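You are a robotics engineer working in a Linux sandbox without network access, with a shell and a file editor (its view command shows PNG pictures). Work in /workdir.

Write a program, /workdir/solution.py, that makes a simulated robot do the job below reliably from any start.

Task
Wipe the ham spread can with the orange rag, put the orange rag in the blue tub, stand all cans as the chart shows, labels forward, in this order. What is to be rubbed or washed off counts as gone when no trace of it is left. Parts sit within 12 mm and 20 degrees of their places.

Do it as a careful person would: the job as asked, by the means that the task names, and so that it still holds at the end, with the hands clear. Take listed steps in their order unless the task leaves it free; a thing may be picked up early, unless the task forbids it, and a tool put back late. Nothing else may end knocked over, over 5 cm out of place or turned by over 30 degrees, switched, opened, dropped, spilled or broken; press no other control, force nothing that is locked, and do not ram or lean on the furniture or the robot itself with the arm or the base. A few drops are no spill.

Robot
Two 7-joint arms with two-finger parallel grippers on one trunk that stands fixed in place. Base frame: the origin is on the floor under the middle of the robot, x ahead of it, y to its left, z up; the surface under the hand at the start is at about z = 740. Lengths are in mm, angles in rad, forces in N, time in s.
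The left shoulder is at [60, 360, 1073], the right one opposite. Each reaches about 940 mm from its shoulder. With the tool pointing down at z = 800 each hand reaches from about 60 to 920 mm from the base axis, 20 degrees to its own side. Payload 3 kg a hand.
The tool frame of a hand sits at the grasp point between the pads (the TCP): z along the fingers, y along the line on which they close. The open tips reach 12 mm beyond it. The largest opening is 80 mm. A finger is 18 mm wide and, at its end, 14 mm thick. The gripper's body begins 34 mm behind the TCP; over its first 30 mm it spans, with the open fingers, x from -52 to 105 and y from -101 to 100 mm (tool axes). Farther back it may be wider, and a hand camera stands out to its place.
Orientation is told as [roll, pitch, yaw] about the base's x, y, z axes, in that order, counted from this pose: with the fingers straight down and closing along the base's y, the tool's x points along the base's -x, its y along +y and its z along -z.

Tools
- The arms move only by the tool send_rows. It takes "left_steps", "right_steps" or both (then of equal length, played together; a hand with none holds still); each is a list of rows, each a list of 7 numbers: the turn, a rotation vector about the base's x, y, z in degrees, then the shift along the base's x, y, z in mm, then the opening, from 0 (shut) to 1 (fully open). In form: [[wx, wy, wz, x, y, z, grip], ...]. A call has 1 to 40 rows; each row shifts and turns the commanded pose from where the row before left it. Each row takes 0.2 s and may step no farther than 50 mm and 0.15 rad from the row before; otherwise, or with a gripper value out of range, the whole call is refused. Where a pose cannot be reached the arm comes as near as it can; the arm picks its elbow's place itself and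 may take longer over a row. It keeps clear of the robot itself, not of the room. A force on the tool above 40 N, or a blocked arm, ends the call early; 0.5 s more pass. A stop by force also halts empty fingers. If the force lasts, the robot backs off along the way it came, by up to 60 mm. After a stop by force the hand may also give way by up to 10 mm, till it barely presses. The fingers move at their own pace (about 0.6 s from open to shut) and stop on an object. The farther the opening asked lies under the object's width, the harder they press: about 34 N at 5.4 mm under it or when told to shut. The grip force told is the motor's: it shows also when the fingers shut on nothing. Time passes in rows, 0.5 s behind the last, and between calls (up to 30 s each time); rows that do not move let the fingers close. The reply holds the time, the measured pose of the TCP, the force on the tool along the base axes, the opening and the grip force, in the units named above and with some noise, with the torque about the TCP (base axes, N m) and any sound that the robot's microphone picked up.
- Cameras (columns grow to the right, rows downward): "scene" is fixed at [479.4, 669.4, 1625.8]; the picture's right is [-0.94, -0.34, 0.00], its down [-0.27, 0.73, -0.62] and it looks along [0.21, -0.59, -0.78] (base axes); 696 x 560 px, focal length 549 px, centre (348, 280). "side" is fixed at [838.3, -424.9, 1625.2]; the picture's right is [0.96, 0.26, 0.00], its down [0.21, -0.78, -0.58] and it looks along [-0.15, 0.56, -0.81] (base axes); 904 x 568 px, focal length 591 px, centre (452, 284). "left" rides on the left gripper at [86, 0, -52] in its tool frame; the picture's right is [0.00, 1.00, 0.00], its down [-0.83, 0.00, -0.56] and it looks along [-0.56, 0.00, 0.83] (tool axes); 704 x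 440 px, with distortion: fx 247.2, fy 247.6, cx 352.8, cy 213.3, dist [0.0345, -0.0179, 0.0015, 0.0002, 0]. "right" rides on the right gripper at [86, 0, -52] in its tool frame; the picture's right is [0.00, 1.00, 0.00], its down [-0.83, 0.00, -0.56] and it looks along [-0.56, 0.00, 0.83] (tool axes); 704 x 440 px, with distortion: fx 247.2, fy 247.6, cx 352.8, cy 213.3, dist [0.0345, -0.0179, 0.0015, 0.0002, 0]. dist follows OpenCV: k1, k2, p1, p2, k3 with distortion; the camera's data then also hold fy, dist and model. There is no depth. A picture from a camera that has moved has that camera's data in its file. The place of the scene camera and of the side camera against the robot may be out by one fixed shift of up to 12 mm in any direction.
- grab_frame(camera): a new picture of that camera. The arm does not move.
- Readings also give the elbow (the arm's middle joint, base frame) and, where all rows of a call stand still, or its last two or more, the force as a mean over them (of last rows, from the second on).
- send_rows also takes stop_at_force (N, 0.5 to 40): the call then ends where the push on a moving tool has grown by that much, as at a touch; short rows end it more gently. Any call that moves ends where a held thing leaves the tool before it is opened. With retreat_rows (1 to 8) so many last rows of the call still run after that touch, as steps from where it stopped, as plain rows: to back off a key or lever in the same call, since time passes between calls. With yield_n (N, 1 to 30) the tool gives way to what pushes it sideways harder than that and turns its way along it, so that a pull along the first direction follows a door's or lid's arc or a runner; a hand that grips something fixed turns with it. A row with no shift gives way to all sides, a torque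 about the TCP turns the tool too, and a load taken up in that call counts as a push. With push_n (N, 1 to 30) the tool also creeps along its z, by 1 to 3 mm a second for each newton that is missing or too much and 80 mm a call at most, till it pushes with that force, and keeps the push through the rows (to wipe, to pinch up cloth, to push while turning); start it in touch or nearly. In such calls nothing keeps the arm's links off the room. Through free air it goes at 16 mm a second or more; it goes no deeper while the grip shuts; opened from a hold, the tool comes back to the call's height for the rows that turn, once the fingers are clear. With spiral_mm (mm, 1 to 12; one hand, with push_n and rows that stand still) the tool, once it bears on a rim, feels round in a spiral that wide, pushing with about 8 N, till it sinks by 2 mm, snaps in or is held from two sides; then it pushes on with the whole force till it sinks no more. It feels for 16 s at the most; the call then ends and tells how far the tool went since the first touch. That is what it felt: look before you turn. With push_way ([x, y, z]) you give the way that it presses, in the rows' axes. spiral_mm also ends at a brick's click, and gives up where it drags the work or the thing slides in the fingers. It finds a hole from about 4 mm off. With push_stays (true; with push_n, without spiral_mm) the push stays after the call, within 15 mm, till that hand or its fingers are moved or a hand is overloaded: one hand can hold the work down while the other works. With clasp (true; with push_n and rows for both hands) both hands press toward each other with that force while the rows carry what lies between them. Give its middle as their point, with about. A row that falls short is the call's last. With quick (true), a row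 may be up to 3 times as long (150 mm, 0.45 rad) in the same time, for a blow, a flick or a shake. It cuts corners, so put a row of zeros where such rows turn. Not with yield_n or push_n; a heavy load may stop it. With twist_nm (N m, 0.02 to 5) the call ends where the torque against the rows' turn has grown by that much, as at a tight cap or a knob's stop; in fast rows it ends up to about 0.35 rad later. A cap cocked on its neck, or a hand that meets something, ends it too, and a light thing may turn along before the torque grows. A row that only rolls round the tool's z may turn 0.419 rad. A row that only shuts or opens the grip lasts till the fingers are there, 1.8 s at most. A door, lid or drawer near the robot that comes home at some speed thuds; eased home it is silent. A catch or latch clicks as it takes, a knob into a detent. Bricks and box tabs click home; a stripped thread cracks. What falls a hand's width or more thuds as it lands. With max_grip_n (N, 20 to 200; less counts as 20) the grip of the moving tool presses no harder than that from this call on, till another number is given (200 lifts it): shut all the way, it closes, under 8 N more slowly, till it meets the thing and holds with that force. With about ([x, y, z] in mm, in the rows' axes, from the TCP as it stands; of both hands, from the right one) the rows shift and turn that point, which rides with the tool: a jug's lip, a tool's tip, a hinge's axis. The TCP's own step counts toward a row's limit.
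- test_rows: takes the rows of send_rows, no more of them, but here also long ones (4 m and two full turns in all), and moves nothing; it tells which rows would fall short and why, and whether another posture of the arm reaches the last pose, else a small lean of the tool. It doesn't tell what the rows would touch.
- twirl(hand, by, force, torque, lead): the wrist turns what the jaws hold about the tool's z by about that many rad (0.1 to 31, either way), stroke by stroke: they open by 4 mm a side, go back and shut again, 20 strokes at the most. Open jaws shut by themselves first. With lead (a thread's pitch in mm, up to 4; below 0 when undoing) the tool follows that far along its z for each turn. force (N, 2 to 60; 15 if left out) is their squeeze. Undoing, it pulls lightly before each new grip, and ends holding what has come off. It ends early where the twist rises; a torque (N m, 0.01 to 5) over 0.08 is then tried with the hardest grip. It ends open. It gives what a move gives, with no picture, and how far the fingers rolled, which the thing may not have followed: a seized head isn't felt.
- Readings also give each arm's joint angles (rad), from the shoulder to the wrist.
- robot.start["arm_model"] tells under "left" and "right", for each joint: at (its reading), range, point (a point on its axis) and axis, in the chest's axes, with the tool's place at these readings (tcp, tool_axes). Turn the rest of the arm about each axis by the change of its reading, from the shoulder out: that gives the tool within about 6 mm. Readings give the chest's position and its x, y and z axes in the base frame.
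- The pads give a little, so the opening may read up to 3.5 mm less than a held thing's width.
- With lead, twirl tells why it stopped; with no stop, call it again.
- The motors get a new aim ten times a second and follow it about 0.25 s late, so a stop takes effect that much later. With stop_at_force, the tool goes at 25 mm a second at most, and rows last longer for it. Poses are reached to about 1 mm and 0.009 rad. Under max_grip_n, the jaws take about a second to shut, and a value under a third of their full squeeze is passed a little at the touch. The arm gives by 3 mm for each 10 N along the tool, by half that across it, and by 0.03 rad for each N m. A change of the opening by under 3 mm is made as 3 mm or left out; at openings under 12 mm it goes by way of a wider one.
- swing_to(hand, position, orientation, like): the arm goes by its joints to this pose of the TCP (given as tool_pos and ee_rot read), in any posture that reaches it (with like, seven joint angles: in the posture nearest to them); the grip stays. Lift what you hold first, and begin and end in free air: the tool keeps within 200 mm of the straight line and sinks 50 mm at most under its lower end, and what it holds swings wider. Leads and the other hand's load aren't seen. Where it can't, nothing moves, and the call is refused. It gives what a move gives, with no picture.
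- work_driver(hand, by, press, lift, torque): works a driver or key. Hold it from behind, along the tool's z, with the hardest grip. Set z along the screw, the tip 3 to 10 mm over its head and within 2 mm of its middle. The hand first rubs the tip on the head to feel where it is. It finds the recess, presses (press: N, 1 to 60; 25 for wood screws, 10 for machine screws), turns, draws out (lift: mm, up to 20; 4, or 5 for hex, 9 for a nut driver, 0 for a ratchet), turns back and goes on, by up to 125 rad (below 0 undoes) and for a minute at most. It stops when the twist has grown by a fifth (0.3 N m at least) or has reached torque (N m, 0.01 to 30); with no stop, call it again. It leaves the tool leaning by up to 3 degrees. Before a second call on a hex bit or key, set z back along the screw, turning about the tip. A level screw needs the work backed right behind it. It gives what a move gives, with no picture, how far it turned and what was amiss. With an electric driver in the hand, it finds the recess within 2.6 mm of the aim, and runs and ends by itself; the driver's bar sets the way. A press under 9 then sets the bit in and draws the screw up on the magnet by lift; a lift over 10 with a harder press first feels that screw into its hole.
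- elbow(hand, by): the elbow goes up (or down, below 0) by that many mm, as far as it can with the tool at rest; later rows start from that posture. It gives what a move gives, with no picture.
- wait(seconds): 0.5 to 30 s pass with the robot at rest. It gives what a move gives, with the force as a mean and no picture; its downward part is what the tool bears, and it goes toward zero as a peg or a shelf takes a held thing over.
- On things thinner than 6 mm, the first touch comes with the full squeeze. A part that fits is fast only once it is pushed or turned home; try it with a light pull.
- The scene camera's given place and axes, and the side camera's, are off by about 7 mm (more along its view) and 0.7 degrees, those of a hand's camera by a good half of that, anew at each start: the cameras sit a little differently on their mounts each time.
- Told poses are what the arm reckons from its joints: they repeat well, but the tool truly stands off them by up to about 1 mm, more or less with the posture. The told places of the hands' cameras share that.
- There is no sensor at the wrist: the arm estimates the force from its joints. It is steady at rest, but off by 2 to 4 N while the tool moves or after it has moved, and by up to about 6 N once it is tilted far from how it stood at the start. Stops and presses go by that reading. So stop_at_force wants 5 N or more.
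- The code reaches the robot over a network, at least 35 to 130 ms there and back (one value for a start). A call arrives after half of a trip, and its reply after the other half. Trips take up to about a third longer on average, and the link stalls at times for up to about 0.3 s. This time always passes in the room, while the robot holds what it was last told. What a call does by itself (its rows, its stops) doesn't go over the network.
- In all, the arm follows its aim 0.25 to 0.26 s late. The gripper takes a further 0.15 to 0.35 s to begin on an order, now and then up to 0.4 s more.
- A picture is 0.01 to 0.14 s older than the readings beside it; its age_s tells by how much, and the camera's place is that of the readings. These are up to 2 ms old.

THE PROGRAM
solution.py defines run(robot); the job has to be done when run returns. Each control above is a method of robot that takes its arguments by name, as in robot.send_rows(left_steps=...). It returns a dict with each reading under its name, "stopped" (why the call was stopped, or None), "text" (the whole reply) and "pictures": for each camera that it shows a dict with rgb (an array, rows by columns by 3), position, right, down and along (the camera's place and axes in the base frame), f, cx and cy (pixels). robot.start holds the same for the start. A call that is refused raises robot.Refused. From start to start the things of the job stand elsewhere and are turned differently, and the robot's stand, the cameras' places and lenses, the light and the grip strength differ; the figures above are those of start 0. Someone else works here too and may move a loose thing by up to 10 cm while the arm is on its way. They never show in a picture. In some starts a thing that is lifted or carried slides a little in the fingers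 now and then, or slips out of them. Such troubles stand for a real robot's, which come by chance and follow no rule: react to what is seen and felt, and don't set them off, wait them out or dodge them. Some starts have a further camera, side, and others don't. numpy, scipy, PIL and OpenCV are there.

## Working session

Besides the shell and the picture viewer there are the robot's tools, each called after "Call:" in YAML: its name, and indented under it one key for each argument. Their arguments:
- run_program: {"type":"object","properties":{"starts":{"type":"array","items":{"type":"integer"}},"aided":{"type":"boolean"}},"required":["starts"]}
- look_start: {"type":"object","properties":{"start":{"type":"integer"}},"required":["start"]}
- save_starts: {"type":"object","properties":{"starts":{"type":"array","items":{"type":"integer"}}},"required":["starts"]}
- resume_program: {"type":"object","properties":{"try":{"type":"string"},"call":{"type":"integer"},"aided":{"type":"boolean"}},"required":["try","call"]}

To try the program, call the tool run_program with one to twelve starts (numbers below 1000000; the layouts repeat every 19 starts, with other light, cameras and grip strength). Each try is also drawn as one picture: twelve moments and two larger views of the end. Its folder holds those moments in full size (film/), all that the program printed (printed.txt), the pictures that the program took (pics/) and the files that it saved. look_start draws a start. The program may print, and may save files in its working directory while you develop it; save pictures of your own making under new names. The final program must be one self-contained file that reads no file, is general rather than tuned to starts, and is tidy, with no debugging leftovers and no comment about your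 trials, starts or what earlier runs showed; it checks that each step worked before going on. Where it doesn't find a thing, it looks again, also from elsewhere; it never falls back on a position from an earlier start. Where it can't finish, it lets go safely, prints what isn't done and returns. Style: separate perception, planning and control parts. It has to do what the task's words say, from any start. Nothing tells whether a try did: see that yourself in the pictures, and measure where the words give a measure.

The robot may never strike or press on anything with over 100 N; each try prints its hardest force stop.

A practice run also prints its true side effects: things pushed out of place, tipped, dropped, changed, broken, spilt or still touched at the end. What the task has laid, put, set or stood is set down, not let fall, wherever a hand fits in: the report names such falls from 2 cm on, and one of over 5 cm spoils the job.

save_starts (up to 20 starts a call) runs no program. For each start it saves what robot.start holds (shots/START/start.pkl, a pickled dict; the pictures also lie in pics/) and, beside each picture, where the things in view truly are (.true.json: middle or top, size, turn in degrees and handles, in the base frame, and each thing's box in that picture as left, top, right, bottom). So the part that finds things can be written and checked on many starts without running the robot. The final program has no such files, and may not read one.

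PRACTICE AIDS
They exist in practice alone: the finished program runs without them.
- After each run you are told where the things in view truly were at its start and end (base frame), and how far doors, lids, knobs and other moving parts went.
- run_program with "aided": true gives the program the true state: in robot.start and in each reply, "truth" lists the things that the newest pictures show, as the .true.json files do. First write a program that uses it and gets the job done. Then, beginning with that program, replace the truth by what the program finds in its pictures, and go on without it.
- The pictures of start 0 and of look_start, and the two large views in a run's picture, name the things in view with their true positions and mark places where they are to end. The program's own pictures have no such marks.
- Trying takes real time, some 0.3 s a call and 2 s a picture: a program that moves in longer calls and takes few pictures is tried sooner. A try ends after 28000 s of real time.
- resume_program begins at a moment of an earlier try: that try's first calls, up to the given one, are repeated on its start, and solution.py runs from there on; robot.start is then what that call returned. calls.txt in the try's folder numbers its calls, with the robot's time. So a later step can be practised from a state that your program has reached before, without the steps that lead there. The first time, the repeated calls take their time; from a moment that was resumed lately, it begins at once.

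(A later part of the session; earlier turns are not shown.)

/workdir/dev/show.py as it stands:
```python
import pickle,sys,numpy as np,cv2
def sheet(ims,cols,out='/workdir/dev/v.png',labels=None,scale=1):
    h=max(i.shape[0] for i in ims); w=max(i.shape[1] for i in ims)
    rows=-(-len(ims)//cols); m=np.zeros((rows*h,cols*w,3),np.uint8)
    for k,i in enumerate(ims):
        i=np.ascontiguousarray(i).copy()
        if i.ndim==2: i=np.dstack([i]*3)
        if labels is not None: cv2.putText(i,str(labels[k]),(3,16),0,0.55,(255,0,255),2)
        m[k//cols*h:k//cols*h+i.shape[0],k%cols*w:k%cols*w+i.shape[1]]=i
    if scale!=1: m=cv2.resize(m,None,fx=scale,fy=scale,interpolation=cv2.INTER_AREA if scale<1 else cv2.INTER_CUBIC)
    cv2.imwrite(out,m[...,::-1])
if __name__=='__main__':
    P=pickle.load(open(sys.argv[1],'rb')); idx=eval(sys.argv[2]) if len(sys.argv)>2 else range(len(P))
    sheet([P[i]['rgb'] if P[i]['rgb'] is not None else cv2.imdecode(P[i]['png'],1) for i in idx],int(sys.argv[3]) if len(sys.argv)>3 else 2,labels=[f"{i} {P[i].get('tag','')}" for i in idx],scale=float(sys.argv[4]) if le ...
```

```bash
cd /workdir && for s in 160 161 163; do echo == $s; grep -E "^(MOVE|MISHAP|DROP|Trace|  File|[A-Za-z]*Error)|find_stray|find_trays" runs/012_start$s/log.txt | cut -c1-200 | uniq | head -70; done
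```

```text
== 160
  find_trays [(array([779.4, 336.2]), 84, array([ 86.4, 127.2])), (array([ 744.1, -262.3]), 84, array([ 86.2, 127.3]))]
MOVE right tomato paste can [ 657.6 -295.5  788. ] L0 -> (0, 2) L0 yaw 40->85 tilt 0->-0 bank 0 held [ 0.  0. 24.] cpu 1.6
MOVE right ham spread can [ 748.3 -220.1  788. ] L0 -> (0, 3) L0 yaw 50->43 tilt 0->-0 bank 0 held [ 0.  0. 24.] cpu 1.1
MOVE left tomato paste can [783.8 378.3 788. ] L0 -> (0, 0) L0 yaw -60->19 tilt 0->-0 bank 0 held [ 0.  0. 24.] cpu 0.7
DROP 18 23 [723.4, 157.4, 933.6] None []
MISHAP dropped
MOVE left tomato paste can [722.  150.8 810.2] L10 -> [614. 111. 784.] L0 yaw -67->-70 tilt 0->0 bank -10 held [ 0. -0. 25.] cpu 1.2
  find_stray_again tomato paste can [722.8 149.9 808.7] moved [ 0.8 -0.9 -1.5] axis [0.15, 0.06, 0.99] m 0.92 err [ 1.8 -0.1 -1.3] front -0 lean 9.5/10 
MOVE left tomato paste can [615.  111.2 784. ] L0 -> (0, 1) L0 yaw -60->-78 tilt 0->0 bank 0 held [-0.  0. 24.] cpu 1.4
MOVE right tomato paste can [ 822.2 -313.1  788. ] L0 -> [614. 111. 784.] L0 yaw 120->40 tilt 0->-0 bank 0 held [ 0.  0. 24.] cpu 2.0
DROP 21 29 [611.7, 109.6, 920.4] None []
MISHAP dropped
  find_stray tomato paste can [625.4 218.6 768.4] axis [0.87, 0.49, -0.01] m 0.81
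MOVE left coconut cream can [775.6 295.2 788. ] L0 -> [783.5 379.3 788. ] L0 yaw -50->-45 tilt 0->-0 bank 0 held [ 0.  0. 24.] cpu 2.1
MOVE left tomato paste can [625.4 218.6 768.4] L91 -> [614. 111. 784.] L0 yaw -151->-110 tilt 31->-60 bank -2 held [-22.   -0.   21.9] cpu 0.9
  find_stray_again tomato paste can [626.  219.  766.7] moved [ 0.6  0.5 -1.7] axis [0.87, 0.48, 0.0] m 0.82 err [ 1.   0.  -0.3] front 89 lean 89.8/90 
MISHAP there is no free spot for the tomato paste can
== 161
  find_trays [(array([780.7, 260.1]), 4, array([126.9,  86.4])), (array([ 657.6, -273.7]), 2, array([127. ,  86.1]))]
MOVE right tomato paste can [ 575.8 -318.1  788. ] L0 -> (0, 1) L0 yaw 45->78 tilt 0->-0 bank 0 held [ 0.  0. 24.] cpu 2.0
MOVE right ham spread can [ 656.2 -231.9  788. ] L0 -> (0, 3) L0 yaw 55->36 tilt 0->-0 bank 0 held [ 0.  0. 24.] cpu 1.5
MOVE left tomato paste can [778.1 302.4 788. ] L0 -> (0, 0) L0 yaw -120->-56 tilt 0->-0 bank 0 held [ 0.  0. 24.] cpu 1.2
DROP 12 21 [729.2, 136.3, 933.5] None []
MISHAP dropped
  find_stray tomato paste can [604.7  15.8 765.8] axis [-0.98, 0.22, -0.01] m 0.73
MOVE right tomato paste can [ 741.7 -313.3  788. ] L0 -> (0, 2) L0 yaw -65->143 tilt 0->-0 bank 0 held [ 0.  0. 29.] cpu 1.2
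MOVE left chicken loaf can [688.8 229.7 788. ] L0 -> (1, 0) L0 yaw -80->-40 tilt 0->-0 bank 0 held [ 0.  0. 24.] cpu 2.0
MOVE right herring can [ 658.8 -316.   788. ] L0 -> (1, 3) L0 yaw 100->17 tilt 0->-0 bank 0 held [ 0.  0. 24.] cpu 1.8
DROP 19 25 [781.9, -127.0, 955.4] None []
MISHAP dropped
  find_stray tomato paste can [604.7  15.6 766. ] axis [-0.98, 0.22, -0.0] m 0.80
MOVE right herring can [ 780.5 -118.1  828. ] L0 -> (1, 3) L0 yaw 35->36 tilt 0->-0 bank 0 held [ 0.  0. 24.] cpu 2.3
MOVE left herring can [695.4 295.9 788. ] L0 -> (1, 1) L0 yaw -0->-40 tilt 0->-0 bank 0 held [ 0.  0. 24.] cpu 1.5
MOVE left herring can [866.5 224.5 788. ] L0 -> (1, 2) L0 yaw -45->-6 tilt 12->12 bank 0 held [ 6.   0.  28.4] cpu 3.7
DROP 9 22 [829.0, 102.6, 960.1] None []
MISHAP dropped
  find_stray tomato paste can [604.7  15.7 766. ] axis [-0.98, 0.22, -0.0] m 0.78
  find_stray None
  find_stray tomato paste can [604.7  15.7 766. ] axis [-0.98, 0.22, -0.0] m 0.78
  find_stray None
MOVE right coconut cream can [ 739.5 -229.   788. ] L0 -> (2, 3) L0 yaw 40->27 tilt 12->12 bank 0 held [ 5.   0.  23.5] cpu 1.9
MOVE left cream corn can [ 573.7 -233.7  788. ] L0 -> (2, 0) L0 yaw -75->-18 tilt 12->12 bank 0 held [ 5.   0.  23.5] cpu 1.3
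MOVE left cream corn can [860.8 308.2 788. ] L0 -> (2, 1) L0 yaw 75->-40 tilt 22->22 bank 0 held [ 9.   0.  22.3] cpu 5.0
DROP 8 30 [857.8, 257.2, 976.8] None []
MISHAP dropped
  find_stray tomato paste can [604.6  15.8 766.3] axis [-0.98, 0.22, -0.0] m 0.80
  find_stray None
  find_stray tomato paste can [604.6  15.8 766.3] axis [-0.98, 0.22, -0.0] m 0.80
  find_stray None
MOVE left coconut cream can [783.9 218.1 788. ] L0 -> [ 574.1 -234.4  788. ] L0 yaw -100->-55 tilt 0->-0 bank 0 held [ 0.  0. 24.] cpu 5.1
MOVE right coconut cream can [ 573.5 -233.7  788. ] L0 -> (2, 2) L0 yaw 60->-6 tilt 22->22 bank 0 held [ 9.   0.  22.3] cpu 1.2
MOVE left cream corn can [859.9 276.8 788. ] L0 -> (2, 1) L0 yaw 60->-43 tilt 22->22 bank 0 held [10.9  0.  26.9] cpu 4.2
MOVE None cpu 0.6
MISHAP no can that is still wanted can be seen and reached
  find_stray tomato paste can [604.8  15.6 766. ] axis [-0.98, 0.22, -0.0] m 0.77
  find_stray None
  find_stray tomato paste can [604.8  15.6 766. ] axis [-0.98, 0.22, -0.0] m 0.77
  find_stray None
MOVE None cpu 0.6
MISHAP no can that is still wanted can be seen and reached
  find_stray tomato paste can [604.5  15.9 765.8] axis [-0.98, 0.22, 0.0] m 0.72
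  find_stray None
  find_stray tomato paste can [604.5  15.9 765.8] axis [-0.98, 0.22, 0.0] m 0.72
  find_stray None
MOVE None cpu 0.6
MISHAP no can that is still wanted can be seen and reached
  find_stray tomato paste can [604.7  15.6 766.3] axis [-0.98, 0.22, -0.0] m 0.79
  find_stray None
  find_stray tomato paste can [604.7  15.6 766.3] axis [-0.98, 0.22, -0.0] m 0.79
  find_stray None
MOVE None cpu 0.7
MISHAP no can that is still wanted can be seen and reached
  find_stray tomato paste can [604.8  15.6 766.2] axis [-0.98, 0.22, -0.0] m 0.75
  find_stray None
  find_stray tomato paste can [604.8  15.6 766.2] axis [-0.98, 0.22, -0.0] m 0.75
  find_stray None
MOVE None cpu 0.6
MISHAP no can that is still wanted can be seen and reached
  find_stray tomato paste can [604.8  15.8 766. ] axis [-0.98, 0.22, -0.01] m 0.73
  find_stray None
  find_stray tomato paste can [604.8  15.8 766. ] axis [-0.98, 0.22, -0.01] m 0.73
  find_stray None
MOVE None cpu 0.7
MISHAP no can that is still wanted can be seen and reached
  find_stray tomato paste can [604.8  15.7 766.5] axis [-0.98, 0.22, -0.01] m 0.81
  find_stray None
  find_stray tomato paste can [604.8  15.7 766.5] axis [-0.98, 0.22, -0.01] m 0.81
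  find_stray None
== 163
  find_trays [(array([770.2,  97.8]), 73, array([ 85.8, 127.2])), (array([ 689.3, -504.4]), 72, array([ 86. , 127.2]))]
MOVE right tomato paste can [ 597.1 -518.1  788. ] L0 -> (0, 0) L0 yaw 30->70 tilt 0->-0 bank 0 held [ 0.  0. 24.] cpu 1.7
MOVE right ham spread can [ 702.9 -464.7  788. ] L0 -> (0, 3) L0 yaw 35->24 tilt 0->-0 bank 0 held [ 0.  0. 24.] cpu 1.1
MOVE right tomato paste can [ 755.  -570.4  788. ] L0 -> (0, 2) L0 yaw 100->-45 tilt 0->-0 bank 0 held [ 0.  0. 29.] cpu 0.7
DROP 14 33 [729.6, -403.1, 938.1] None []
MISHAP dropped
  find_stray tomato paste can [ 726.7 -487.3  771.1] axis [-0.3, -0.96, 0.01] m 0.84
MOVE right herring can [ 667.9 -555.   788. ] L0 -> [620. -90. 784.] L0 yaw 5->55 tilt 12->12 bank 0 held [ 5.   0.  23.5] cpu 1.6
MOVE right tomato paste can [ 726.7 -487.3  771.1] L90 -> [ 598.1 -517.6  788. ] L0 yaw 73->-150 tilt 15->-75 bank 2 held [-29.   -0.    7.8] cpu 0.3
  find_stray_again tomato paste can [ 726.6 -487.2  771.6] moved [-0.   0.1  0.5] axis [-0.28, -0.96, 0.01] m 0.79 err [0.6 1.8 0.6] front -88 lean 89.5/90 
  find_stray_again tomato paste can [ 686.4 -515.7  770.3] moved [ -2.9 -11.3  -0.7] axis [-0.33, -0.94, 0.01] m 0.77 err [ 0.4  2.3 -0.7] front -87 lean 89.5/90 
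MOVE right tomato paste can [ 686.4 -515.7  770.3] L90 -> [ 598.1 -517.6  788. ] L0 yaw 71->-150 tilt 15->-75 bank 1 held [-29.   -0.    7.8] cpu 0.6
  find_stray_again tomato paste can [ 685.8 -515.2  770.6] moved [-0.6  0.5  0.2] axis [-0.32, -0.95, 0.01] m 0.71 err [-0.2  2.8 -0.4] front -87 lean 89.3/90 
MISHAP the tomato paste can lies askew in the fingers
MOVE right tomato paste can [ 600.9 -516.1  788. ] L0 -> (0, 1) L0 yaw -55->87 tilt 0->-0 bank 0 held [ 0.  0. 24.] cpu 0.9
MOVE left tomato paste can [783.  137.8 788. ] L0 -> (0, 2) L0 yaw -120->-46 tilt 22->22 bank 0 held [12.4  0.  30.6] cpu 2.1
MOVE right herring can [619.5 -92.1 788. ] L0 -> (1, 3) L0 yaw 130->1 tilt 0->-0 bank 0 held [ 0.  0. 24.] cpu 2.3
DROP 26 32 [747.0, -312.0, 956.3] None []
MISHAP dropped
MOVE right herring can [ 750.6 -305.1  828. ] L0 -> (1, 3) L0 yaw 20->23 tilt 0->-0 bank 0 held [ 0.  0. 24.] cpu 2.0
MOVE right chicken loaf can [678.6  82.3 788. ] L0 -> (1, 0) L0 yaw 110->133 tilt 0->-0 bank 0 held [ 0.  0. 24.] cpu 1.4
MOVE right herring can [703.8 162.1 788. ] L0 -> (1, 1) L0 yaw 55->24 tilt 12->12 bank 0 held [ 5.   0.  23.5] cpu 1.0
DROP 6 23 [712.5, 126.9, 954.6] None []
MISHAP dropped
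MOVE right herring can [705.5 158.9 788. ] L0 -> (1, 1) L0 yaw 55->23 tilt 12->12 bank 0 held [ 5.   0.  23.5] cpu 0.8
MOVE left herring can [837.5  33.2 788. ] L0 -> [620. -90. 784.] L0 yaw -60->-30 tilt 22->22 bank 0 held [10.9  0.  26.9] cpu 2.6
MOVE right herring can [620.6 -89.1 784. ] L0 -> (1, 2) L0 yaw 10->27 tilt 0->-0 bank 0 held [ 0.  0. 24.] cpu 0.6
DROP 3 19 [620.1, -88.9, 944.6] None []
MISHAP dropped
  find_stray herring can [659.  -30.2 768.9] axis [0.56, 0.83, -0.01] m 0.67
MOVE right tomato paste can [739.7 -66.7 806. ] L0 -> [ 598.1 -517.6  788. ] L0 yaw 135->30 tilt 0->-0 bank 0 held [ 0.  0. 24.] cpu 2.4
MOVE left herring can [659.  -30.2 768.9] L91 -> [620. -90. 784.] L0 yaw -124->-160 tilt 1->-90 bank 10 held [-30.  -0.   8.] cpu 0.5
  find_stray_again herring can [659.5 -30.8 767. ] moved [ 0.5 -0.7 -1.8] axis [0.56, 0.83, 0.01] m 0.84 err [-0.5  0.2  0. ] front -90 lean 89.4/90 
  find_stray_again herring can [725.7 140.7 770.6] moved [-10.9   1.   -0.4] axis [-1.0, -0.01, 0.0] m 0.82 err [ 0.7  0.7 -0.4] front -90 lean 89.8/90 
MOVE right herring can [725.7 140.7 770.6] L90 -> [703.6 164.  788. ] L0 yaw 181->80 tilt -45->45 bank -3 held [18.4  0.  24. ] cpu 0.8
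  find_stray_again herring can [723.7 141.9 772. ] moved [-2.   1.2  1.4] axis [-1.0, -0.02, 0.0] m 0.75 err [-1.3  1.9  1. ] front -90 lean 89.8/90 
MOVE right tomato paste can [ 598.3 -517.4  788. ] L0 -> (0, 0) L0 yaw 30->136 tilt 0->-0 bank 0 held [ 0.  0. 24.] cpu 0.5
MOVE right herring can [703.6 166.  788. ] L0 -> (1, 2) L0 yaw 50->32 tilt 12->12 bank 0 held [ 5.   0.  23.5] cpu 0.4
MOVE right coconut cream can [ 782.7 -489.9  788. ] L0 -> (2, 3) L0 yaw 30->25 tilt 0->-0 bank 0 held [ 0.  0. 24.] cpu 1.2
MOVE right cream corn can [ 624.4 -437.7  788. ] L0 -> (2, 1) L0 yaw -40->25 tilt 12->12 bank 0 held [ 5.   0.  23.5] cpu 0.8
MOVE right coconut cream can [758.3  57.3 788. ] L0 -> (2, 2) L0 yaw 40->31 tilt 12->12 bank 0 held [ 5.   0.  23.5] cpu 0.5
MOVE left cream corn can [863.2 112.9 788. ] L0 -> [677.8  83.4 788. ] L0 yaw -25->-70 tilt 22->22 bank 0 held [ 9.   0.  22.3] cpu 2.3
MOVE right cream corn can [679.1  83.2 788. ] L0 -> (2, 0) L0 yaw 90->29 tilt 22->22 bank 0 held [10.9  0.  26.9] cpu 0.3
MOVE left tomato paste can [739.  -65.8 806. ] L0 -> (0, 0) L0 yaw -25->-49 tilt 12->12 bank 0 held [ 5.   0.  23.5] cpu 0.5
```

```bash
cd /workdir && grep -n -A40 "625.4 218.6 768.4\] L91" runs/012_start160/log.txt | cut -c1-220; echo ======; grep -n -A60 "726.7 -487.3  771.1\] L90" runs/012_start163/log.txt | cut -c1-220
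```

```text
206:MOVE left tomato paste can [625.4 218.6 768.4] L91 -> [614. 111. 784.] L0 yaw -151->-110 tilt 31->-60 bank -2 held [-22.   -0.   21.9] cpu 0.9
207-  send left 1 {} 499.0 [784.0, 379.5, 872.2] F [-0.6, -0.4, 0.3] gap 69.4 None
208-  pic 87 left approach 504.0
209-  find_stray_again tomato paste can [626.  219.  766.7] moved [ 0.6  0.5 -1.7] axis [0.87, 0.48, 0.0] m 0.82 err [ 1.   0.  -0.3] front 89 lean 89.8/90 
210-  send left 10 {'stop_at_force': 9.0} 508.3 [652.1, 232.6, 775.0] F [-1.6, -1.0, 1.9] gap 69.4 None
211-  send left 1 {} 510.0 [652.0, 232.3, 774.4] F [-1.0, -1.7, -0.1] gap 53.1 None
212-  pic 88 left look_at_held 510.0
213-  fit_held moved [ 0.8 -0.9 34.7] spin -41.8 m 0.72 err [ 2.3 -0.8 34.4] front 49 lean 135.9/90 
214-MISHAP there is no free spot for the tomato paste can
215-PRINT Mishap: there is no free spot for the tomato paste can
216-  send left 1 {} 513.1 [652.2, 233.1, 774.3] F [-1.2, -0.8, -0.3] gap 53.1 None
217-  pic 89 left look_at_held 513.1
218-  fit_held moved [-0.3  0.2 -0.9] spin 0.3 m 0.64 err [ 2.1 -0.6 33.4] front 49 lean 134.5/90 
219-MISHAP there is no free spot for the tomato paste can
220-PRINT Mishap: there is no free spot for the tomato paste can
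221-  send left 1 {} 514.1 [652.2, 233.1, 774.3] F [-1.1, -0.8, -0.5] gap 53.1 None
222-  pic 90 left look_at_held 514.1
223-  fit_held moved [ 0.6  0.4 -0. ] spin -0.1 m 0.68 err [ 2.9 -0.4 33.4] front 49 lean 135.1/90 
224-MISHAP there is no free spot for the tomato paste can
225-PRINT Mishap: there is no free spot for the tomato paste can
226-  send left 1 {} 515.3 [652.2, 233.1, 774.3] F [-1.2, -0.7, -0.4] gap 53.1 None
227-  pic 91 left look_at_held 515.3
228-  fit_held moved [-0.   0.1 -0. ] spin 0.9 m 0.68 err [ 2.9 -0.4 33.4] front 50 lean 135.1/90 
229-MISHAP there is no free spot for the tomato paste can
230-PRINT Mishap: there is no free spot for the tomato paste can
231-  send left 1 {} 516.3 [652.2, 233.1, 774.3] F [-1.1, -0.8, -0.4] gap 53.1 None
232-  pic 92 left look_at_held 516.3
233-  fit_held moved [-0. -0.  0.] spin 0.2 m 0.68 err [ 2.9 -0.5 33.4] front 50 lean 135.0/90 
234-MISHAP there is no free spot for the tomato paste can
235-PRINT Mishap: there is no free spot for the tomato paste can
236-  send left 1 {} 517.4 [652.2, 233.1, 774.3] F [-1.0, -0.8, -0.4] gap 53.1 None
237-  pic 93 left look_at_held 517.4
238-  fit_held moved [-0.  0.  0.] spin 0.5 m 0.68 err [ 2.9 -0.4 33.4] front 51 lean 134.9/90 
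239-MISHAP there is no free spot for the tomato paste can
240-PRINT Mishap: there is no free spot for the tomato paste can
241-  send left 1 {} 518.5 [652.2, 233.1, 774.3] F [-1.0, -0.8, -0.4] gap 53.1 None
242-  pic 94 left look_at_held 518.5
243-  fit_held moved [-0.  -0.   0.1] spin -0.6 m 0.68 err [ 2.9 -0.5 33.5] front 50 lean 135.1/90 
244-MISHAP there is no free spot for the tomato paste can
245-PRINT Mishap: there is no free spot for the tomato paste can
246-  send left 1 {} 519.5 [652.2, 233.1, 774.3] F [-1.2, -0.7, -0.3] gap 53.1 None
======
133:MOVE right tomato paste can [ 726.7 -487.3  771.1] L90 -> [ 598.1 -517.6  788. ] L0 yaw 73->-150 tilt 15->-75 bank 2 held [-29.   -0.    7.8] cpu 0.3
134-  send right 1 {} 323.5 [620.0, -88.7, 868.6] F [0.7, 1.1, 0.8] gap 69.7 None
135-  pic 57 right approach 327.7
136-  find_stray_again tomato paste can [ 726.6 -487.2  771.6] moved [-0.   0.1  0.5] axis [-0.28, -0.96, 0.01] m 0.79 err [0.6 1.8 0.6] front -88 lean 89.5/90 
137-  send right 10 {'stop_at_force': 9.0} 333.2 [718.0, -516.0, 772.4] F [0.6, 1.1, 1.2] gap 69.7 None
138-  send right 1 {} 334.9 [718.0, -516.0, 772.4] F [0.5, 1.1, 1.2] gap 52.9 None
139-  pic 58 right look_at_held 334.9
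140-  fit_held moved [ 2.4  6.7 25.1] spin -95.3 m 0.59 err [ 3.2  8.5 25.7] front 177 lean 130.4/90 
141-  pic 59 right look_at_held 339.9
142-  fit_held moved [-0.  -0.4 -0.1] spin -7.4 m 0.43 err [ 7.7 21.9 14.5] front 91 lean 89.6/50 
143-  send right 18 {'stop_at_force': 12.0} 347.6 [673.9, -546.1, 811.4] F [0.2, 0.8, -2.2] gap 52.9 stopped in row 18 (right hand): the force on the tool changed by as much as was asked; the commanded pose now lies on t
144-  pic 60 right look_at_held 349.6
145-  fit_held moved [-0.4 -1.6 -0.6] spin -14.6 m 0.38 err [ 6.6 19.3 12.6] front 80 lean 88.8/53 
146-  send right 18 {'stop_at_force': 12.0} 355.4 [672.3, -543.7, 806.6] F [0.8, 2.1, -2.3] gap 52.9 stopped in row 18 (right hand): the force on the tool changed by as much as was asked; the commanded pose now lies on t
147-  pic 61 right look_at_held 357.3
148-  fit_held moved [-0.6 -1.4  0.5] spin 21.5 m 0.30 err [ 5.9 15.6 11.2] front 114 lean 91.0/59 
149-  send right 18 {'stop_at_force': 12.0} 364.9 [678.5, -543.6, 805.2] F [-2.3, 0.8, 9.0] gap 52.9 None
150-  pic 62 right look_at_held 364.9
151-  fit_held moved [-0.2 -0.   0.5] spin 5.3 m 0.27 err [ 5.1 16.5 11.1] front 108 lean 90.7/59 
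152-  send right 8 {'stop_at_force': 5.0} 368.0 [678.6, -541.8, 780.5] F [-0.4, 2.3, -0.5] gap 52.9 stopped in row 6 (right hand): the force on the tool changed by as much as was asked; the commanded pose now lies on the
153-  send right 1 {} 369.5 [678.4, -542.5, 780.2] F [-0.1, 2.4, 0.1] gap 61.9 None
154-  pic 63 right place 371.0
155-  find_stray_again tomato paste can [ 686.4 -515.7  770.3] moved [ -2.9 -11.3  -0.7] axis [-0.33, -0.94, 0.01] m 0.77 err [ 0.4  2.3 -0.7] front -87 lean 89.5/90 
156-MOVE right tomato paste can [ 686.4 -515.7  770.3] L90 -> [ 598.1 -517.6  788. ] L0 yaw 71->-150 tilt 15->-75 bank 1 held [-29.   -0.    7.8] cpu 0.6
157-  send right 1 {} 374.7 [677.7, -542.8, 837.9] F [0.0, 2.5, -1.0] gap 69.9 None
158-  pic 64 right approach 378.0
159-  find_stray_again tomato paste can [ 685.8 -515.2  770.6] moved [-0.6  0.5  0.2] axis [-0.32, -0.95, 0.01] m 0.71 err [-0.2  2.8 -0.4] front -87 lean 89.3/90 
160-  send right 10 {'stop_at_force': 9.0} 383.5 [675.8, -543.3, 770.6] F [-0.1, -0.2, 1.5] gap 69.9 None
161-  send right 1 {} 385.2 [675.8, -543.1, 770.7] F [-0.4, 0.1, 1.1] gap 52.9 None
162-  pic 65 right look_at_held 385.2
163-  fit_held moved [0.3 1.6 0.9] spin -8.1 m 0.00 err [1.1 3.4 0.5] front -95 lean 91.4/90 
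164-  pic 66 right look_at_held 397.4
165-  fit_held moved [-0.4 -0.3 -0.6] spin 0.8 m 0.00 err [ 0.2  0.4 -2. ] front -6 lean 0.9/1 
166-MISHAP the tomato paste can lies askew in the fingers
167-PRINT Mishap: the tomato paste can lies askew in the fingers
168-  send right 1 {} 398.2 [596.8, -519.2, 921.8] F [-1.2, -3.2, 4.1] gap 52.9 None
169-  pic 67 right look_at_held 398.2
170-  fit_held moved [ 0.  -0.   0.2] spin 0.1 m 0.00 err [ 0.2  0.4 -1.9] front -6 lean 0.8/1 
171-  pic 68 right look_at_held 399.9
172-  fit_held moved [-0.1 -0.5  0.2] spin 0.4 m 0.00 err [-0.   0.6 -2.3] front -5 lean 0.7/2 
173-MISHAP the tomato paste can lies askew in the fingers
174-PRINT Mishap: the tomato paste can lies askew in the fingers
175-  send right 1 {} 400.7 [598.2, -516.8, 922.3] F [-0.3, -3.7, 3.2] gap 52.9 None
176-  pic 69 right look_at_held 400.7
177-  fit_held moved [ 0.2 -0.2  0. ] spin -0.4 m 0.00 err [-0.   0.7 -2.2] front -6 lean 0.6/2 
178-  pic 70 right look_at_held 402.0
179-  fit_held moved [ 0.3 -0.2 -0. ] spin -0.6 m 0.00 err [-0.2  1.1 -1.6] front -6 lean 0.4/3 
180-  send right 18 {'stop_at_force': 12.0} 407.4 [598.7, -517.8, 843.6] F [-0.9, -2.5, 2.7] gap 52.9 None
181-  pic 71 right look_at_held 407.4
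182-  fit_held moved [-0.  -0.3 -0.3] spin 0.2 m 0.00 err [-0.6  0.7 -2.2] front -7 lean 0.6/2 
183-  send right 8 {'stop_at_force': 5.0} 410.7 [599.2, -517.9, 818.7] F [-0.7, -3.2, 5.5] gap 52.9 stopped in row 8 (right hand): the force on the tool changed by as much as was asked; the commanded pose now lies on the
184-  send right 1 {} 412.2 [598.3, -517.4, 819.1] F [-1.0, -3.0, 5.3] gap 62.1 None
185-  pic 72 right place 413.7
186-  find_again tomato paste can [ 600.1 -516.3  788. ] moved [2.  1.3 0. ] m 0.00 err [0.1 0.7 0. ] front -6 lean 0.0/0 
187-  pic 73 right survey 419.8
188-  pic 74 right survey 422.2
189-  pic 75 right survey 425.0
190-  pic 76 right survey 428.2
191-  pic 77 right survey 432.6
192-  pic 78 right survey 436.0
193-  pic 79 right survey 438.2
```

```bash
cd /workdir && grep -E "^(MOVE|MISHAP|DROP|Trace|  File|[A-Za-z]*Error)|find_stray|find_trays" runs/012_start162/log.txt | cut -c1-200 | uniq | head -48
```

```text
  find_trays [(array([743.6, 357.4]), 20, array([126.8,  86. ])), (array([ 765.6, -282.4]), 76, array([ 86.1, 127.4]))]
MOVE right tomato paste can [ 674.6 -302.8  788. ] L0 -> (0, 2) L0 yaw 35->88 tilt 0->-0 bank 0 held [ 0.  0. 24.] cpu 1.6
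MOVE right ham spread can [ 775.1 -242.8  788. ] L0 -> (0, 3) L0 yaw 40->41 tilt 0->-0 bank 0 held [ 0.  0. 24.] cpu 1.1
MOVE left tomato paste can [729.4 396.7 788. ] L0 -> (0, 0) L0 yaw -105->-51 tilt 0->-0 bank 0 held [ 0.  0. 24.] cpu 0.9
DROP 11 20 [713.8, 190.5, 933.5] None []
MISHAP dropped
  find_stray tomato paste can [772.9 241.1 798.3] axis [0.76, -0.41, 0.51] m 0.85
MOVE left tomato paste can [772.9 241.1 798.3] L60 -> [578.  81. 784.] L0 yaw -23->-100 tilt -14->45 bank 8 held [15.6  0.  26.9] cpu 0.4
  find_stray_again tomato paste can [773.2 241.4 798.2] moved [ 0.4  0.3 -0.2] axis [0.77, -0.42, 0.49] m 0.86 err [ 0.2 -0.6 -0.8] front -33 lean 60.8/59 
MOVE left tomato paste can [578.2  79.9 784. ] L0 -> (0, 0) L0 yaw -140->0 tilt 0->-0 bank 0 held [ 0.  0. 24.] cpu 1.5
MOVE right tomato paste can [ 835.6 -343.6  788. ] L0 -> (0, 1) L0 yaw 100->-32 tilt 0->-0 bank 0 held [ 0.  0. 29.] cpu 0.4
DROP 6 31 [821.0, -295.8, 938.8] None []
MISHAP dropped
MOVE right tomato paste can [ 832.6 -326.1  788. ] L0 -> (0, 1) L0 yaw 115->-13 tilt 0->-0 bank 0 held [ 0.  0. 24.] cpu 0.4
MOVE left chicken loaf can [679.7 290.4 788. ] L0 -> (1, 0) L0 yaw -35->-33 tilt 0->-0 bank 0 held [ 0.  0. 24.] cpu 1.5
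MOVE left herring can [651.4 369.3 788. ] L0 -> (1, 1) L0 yaw 15->-37 tilt 0->-0 bank 0 held [ 0.  0. 24.] cpu 1.0
DROP 3 23 [651.7, 369.8, 944.5] None []
MISHAP dropped
MOVE left herring can [652.3 370.  788. ] L0 -> (1, 1) L0 yaw 15->-37 tilt 0->-0 bank 0 held [ 0.  0. 24.] cpu 1.0
MOVE right herring can [ 755.3 -323.2  788. ] L0 -> (1, 3) L0 yaw 90->26 tilt 0->-0 bank 0 held [ 0.  0. 24.] cpu 0.6
MOVE left herring can [835.4 347.1 788. ] L0 -> (1, 2) L0 yaw -65->-39 tilt 12->12 bank 0 held [ 6.   0.  28.4] cpu 0.3
DROP 8 24 [821.9, 250.5, 960.2] None []
MISHAP dropped
  find_stray herring can [888.  250.8 765.8] axis [0.71, -0.7, -0.0] m 0.76
MOVE left herring can [888.  250.8 765.8] L90 -> [712.1 314.  771. ] L90 yaw -45->-60 tilt 30->30 bank -2 held [-26.   0.  15.] cpu 0.2
  find_stray_again herring can [887.5 250.6 766.6] moved [-0.5 -0.2  0.8] axis [0.7, -0.71, -0.02] m 0.70 err [-0.5 -0.4 -0.4] front -95 lean 90.9/90 
  find_stray_again None
MISHAP the herring can is not where it was put
  find_stray herring can [711.8 313.8 769.7] axis [0.49, -0.87, 0.02] m 0.82
MOVE left chicken loaf can [775.  159.9 828. ] L0 -> [578.  81. 784.] L0 yaw -35->-70 tilt 0->-0 bank 0 held [ 0.  0. 24.] cpu 3.5
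MOVE right tomato paste can [711.4 157.5 806. ] L0 -> [ 834.9 -343.6  788. ] L0 yaw 0->30 tilt 22->22 bank 0 held [ 9.   0.  22.3] cpu 1.8
MOVE right tomato paste can [ 835.3 -344.4  788. ] L0 -> (0, 0) L0 yaw 30->0 tilt 22->22 bank 0 held [ 9.   0.  22.3] cpu 1.7
MOVE right tomato paste can [713.  156.3 806. ] L0 -> [ 834.9 -343.6  788. ] L0 yaw -5->30 tilt 22->22 bank 0 held [ 9.   0.  22.3] cpu 1.8
MOVE right tomato paste can [ 835.3 -343.1  788. ] L0 -> (0, 0) L0 yaw 35->1 tilt 22->22 bank 0 held [ 9.   0.  22.3] cpu 1.7
MOVE right tomato paste can [711.8 157.5 806. ] L0 -> [ 834.9 -343.6  788. ] L0 yaw 0->30 tilt 22->22 bank 0 held [ 9.   0.  22.3] cpu 1.6
MOVE right tomato paste can [ 835.9 -343.6  788. ] L0 -> (0, 0) L0 yaw 30->-0 tilt 22->22 bank 0 held [ 9.   0.  22.3] cpu 1.6
MOVE right tomato paste can [712.6 156.8 806. ] L0 -> [ 834.9 -343.6  788. ] L0 yaw 0->30 tilt 22->22 bank 0 held [ 9.   0.  22.3] cpu 1.7
MOVE right tomato paste can [ 835.7 -343.4  788. ] L0 -> (0, 0) L0 yaw 30->1 tilt 22->22 bank 0 held [ 9.   0.  22.3] cpu 1.7
MOVE right tomato paste can [712.8 156.3 806. ] L0 -> [ 834.9 -343.6  788. ] L0 yaw -5->30 tilt 22->22 bank 0 held [ 9.   0.  22.3] cpu 1.8
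MOVE right tomato paste can [ 835.7 -343.2  788. ] L0 -> (0, 0) L0 yaw 35->1 tilt 22->22 bank 0 held [ 9.   0.  22.3] cpu 1.9
MOVE right tomato paste can [711.8 156.9 806. ] L0 -> [ 834.9 -343.6  788. ] L0 yaw 0->30 tilt 22->22 bank 0 held [ 9.   0.  22.3] cpu 1.9
MOVE right tomato paste can [ 835.7 -343.1  788. ] L0 -> (0, 0) L0 yaw 30->1 tilt 22->22 bank 0 held [ 9.   0.  22.3] cpu 1.9
MOVE right tomato paste can [712.5 156.6 806. ] L0 -> [ 834.9 -343.6  788. ] L0 yaw 0->30 tilt 22->22 bank 0 held [ 9.   0.  22.3] cpu 2.0
MOVE right tomato paste can [ 835.3 -342.8  788. ] L0 -> (0, 0) L0 yaw 30->0 tilt 22->22 bank 0 held [ 9.   0.  22.3] cpu 2.1
MOVE right tomato paste can [712.7 155.7 806. ] L0 -> [ 834.9 -343.6  788. ] L0 yaw -5->30 tilt 22->22 bank 0 held [ 9.   0.  22.3] cpu 1.9
MOVE right tomato paste can [ 835.6 -342.5  788. ] L0 -> (0, 0) L0 yaw 35->1 tilt 22->22 bank 0 held [ 9.   0.  22.3] cpu 1.9
MOVE right tomato paste can [712.9 156.3 806. ] L0 -> [ 834.9 -343.6  788. ] L0 yaw -5->30 tilt 22->22 bank 0 held [ 9.   0.  22.3] cpu 2.0
MOVE right tomato paste can [ 835.7 -344.3  788. ] L0 -> (0, 0) L0 yaw 35->1 tilt 22->22 bank 0 held [ 9.   0.  22.3] cpu 1.9
```

```bash
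cd /workdir && python3 dev/show.py runs/012_start163/pics.pkl "[57,58,65,66,71,72]" 3 0.8
```

```text
(no output)
```

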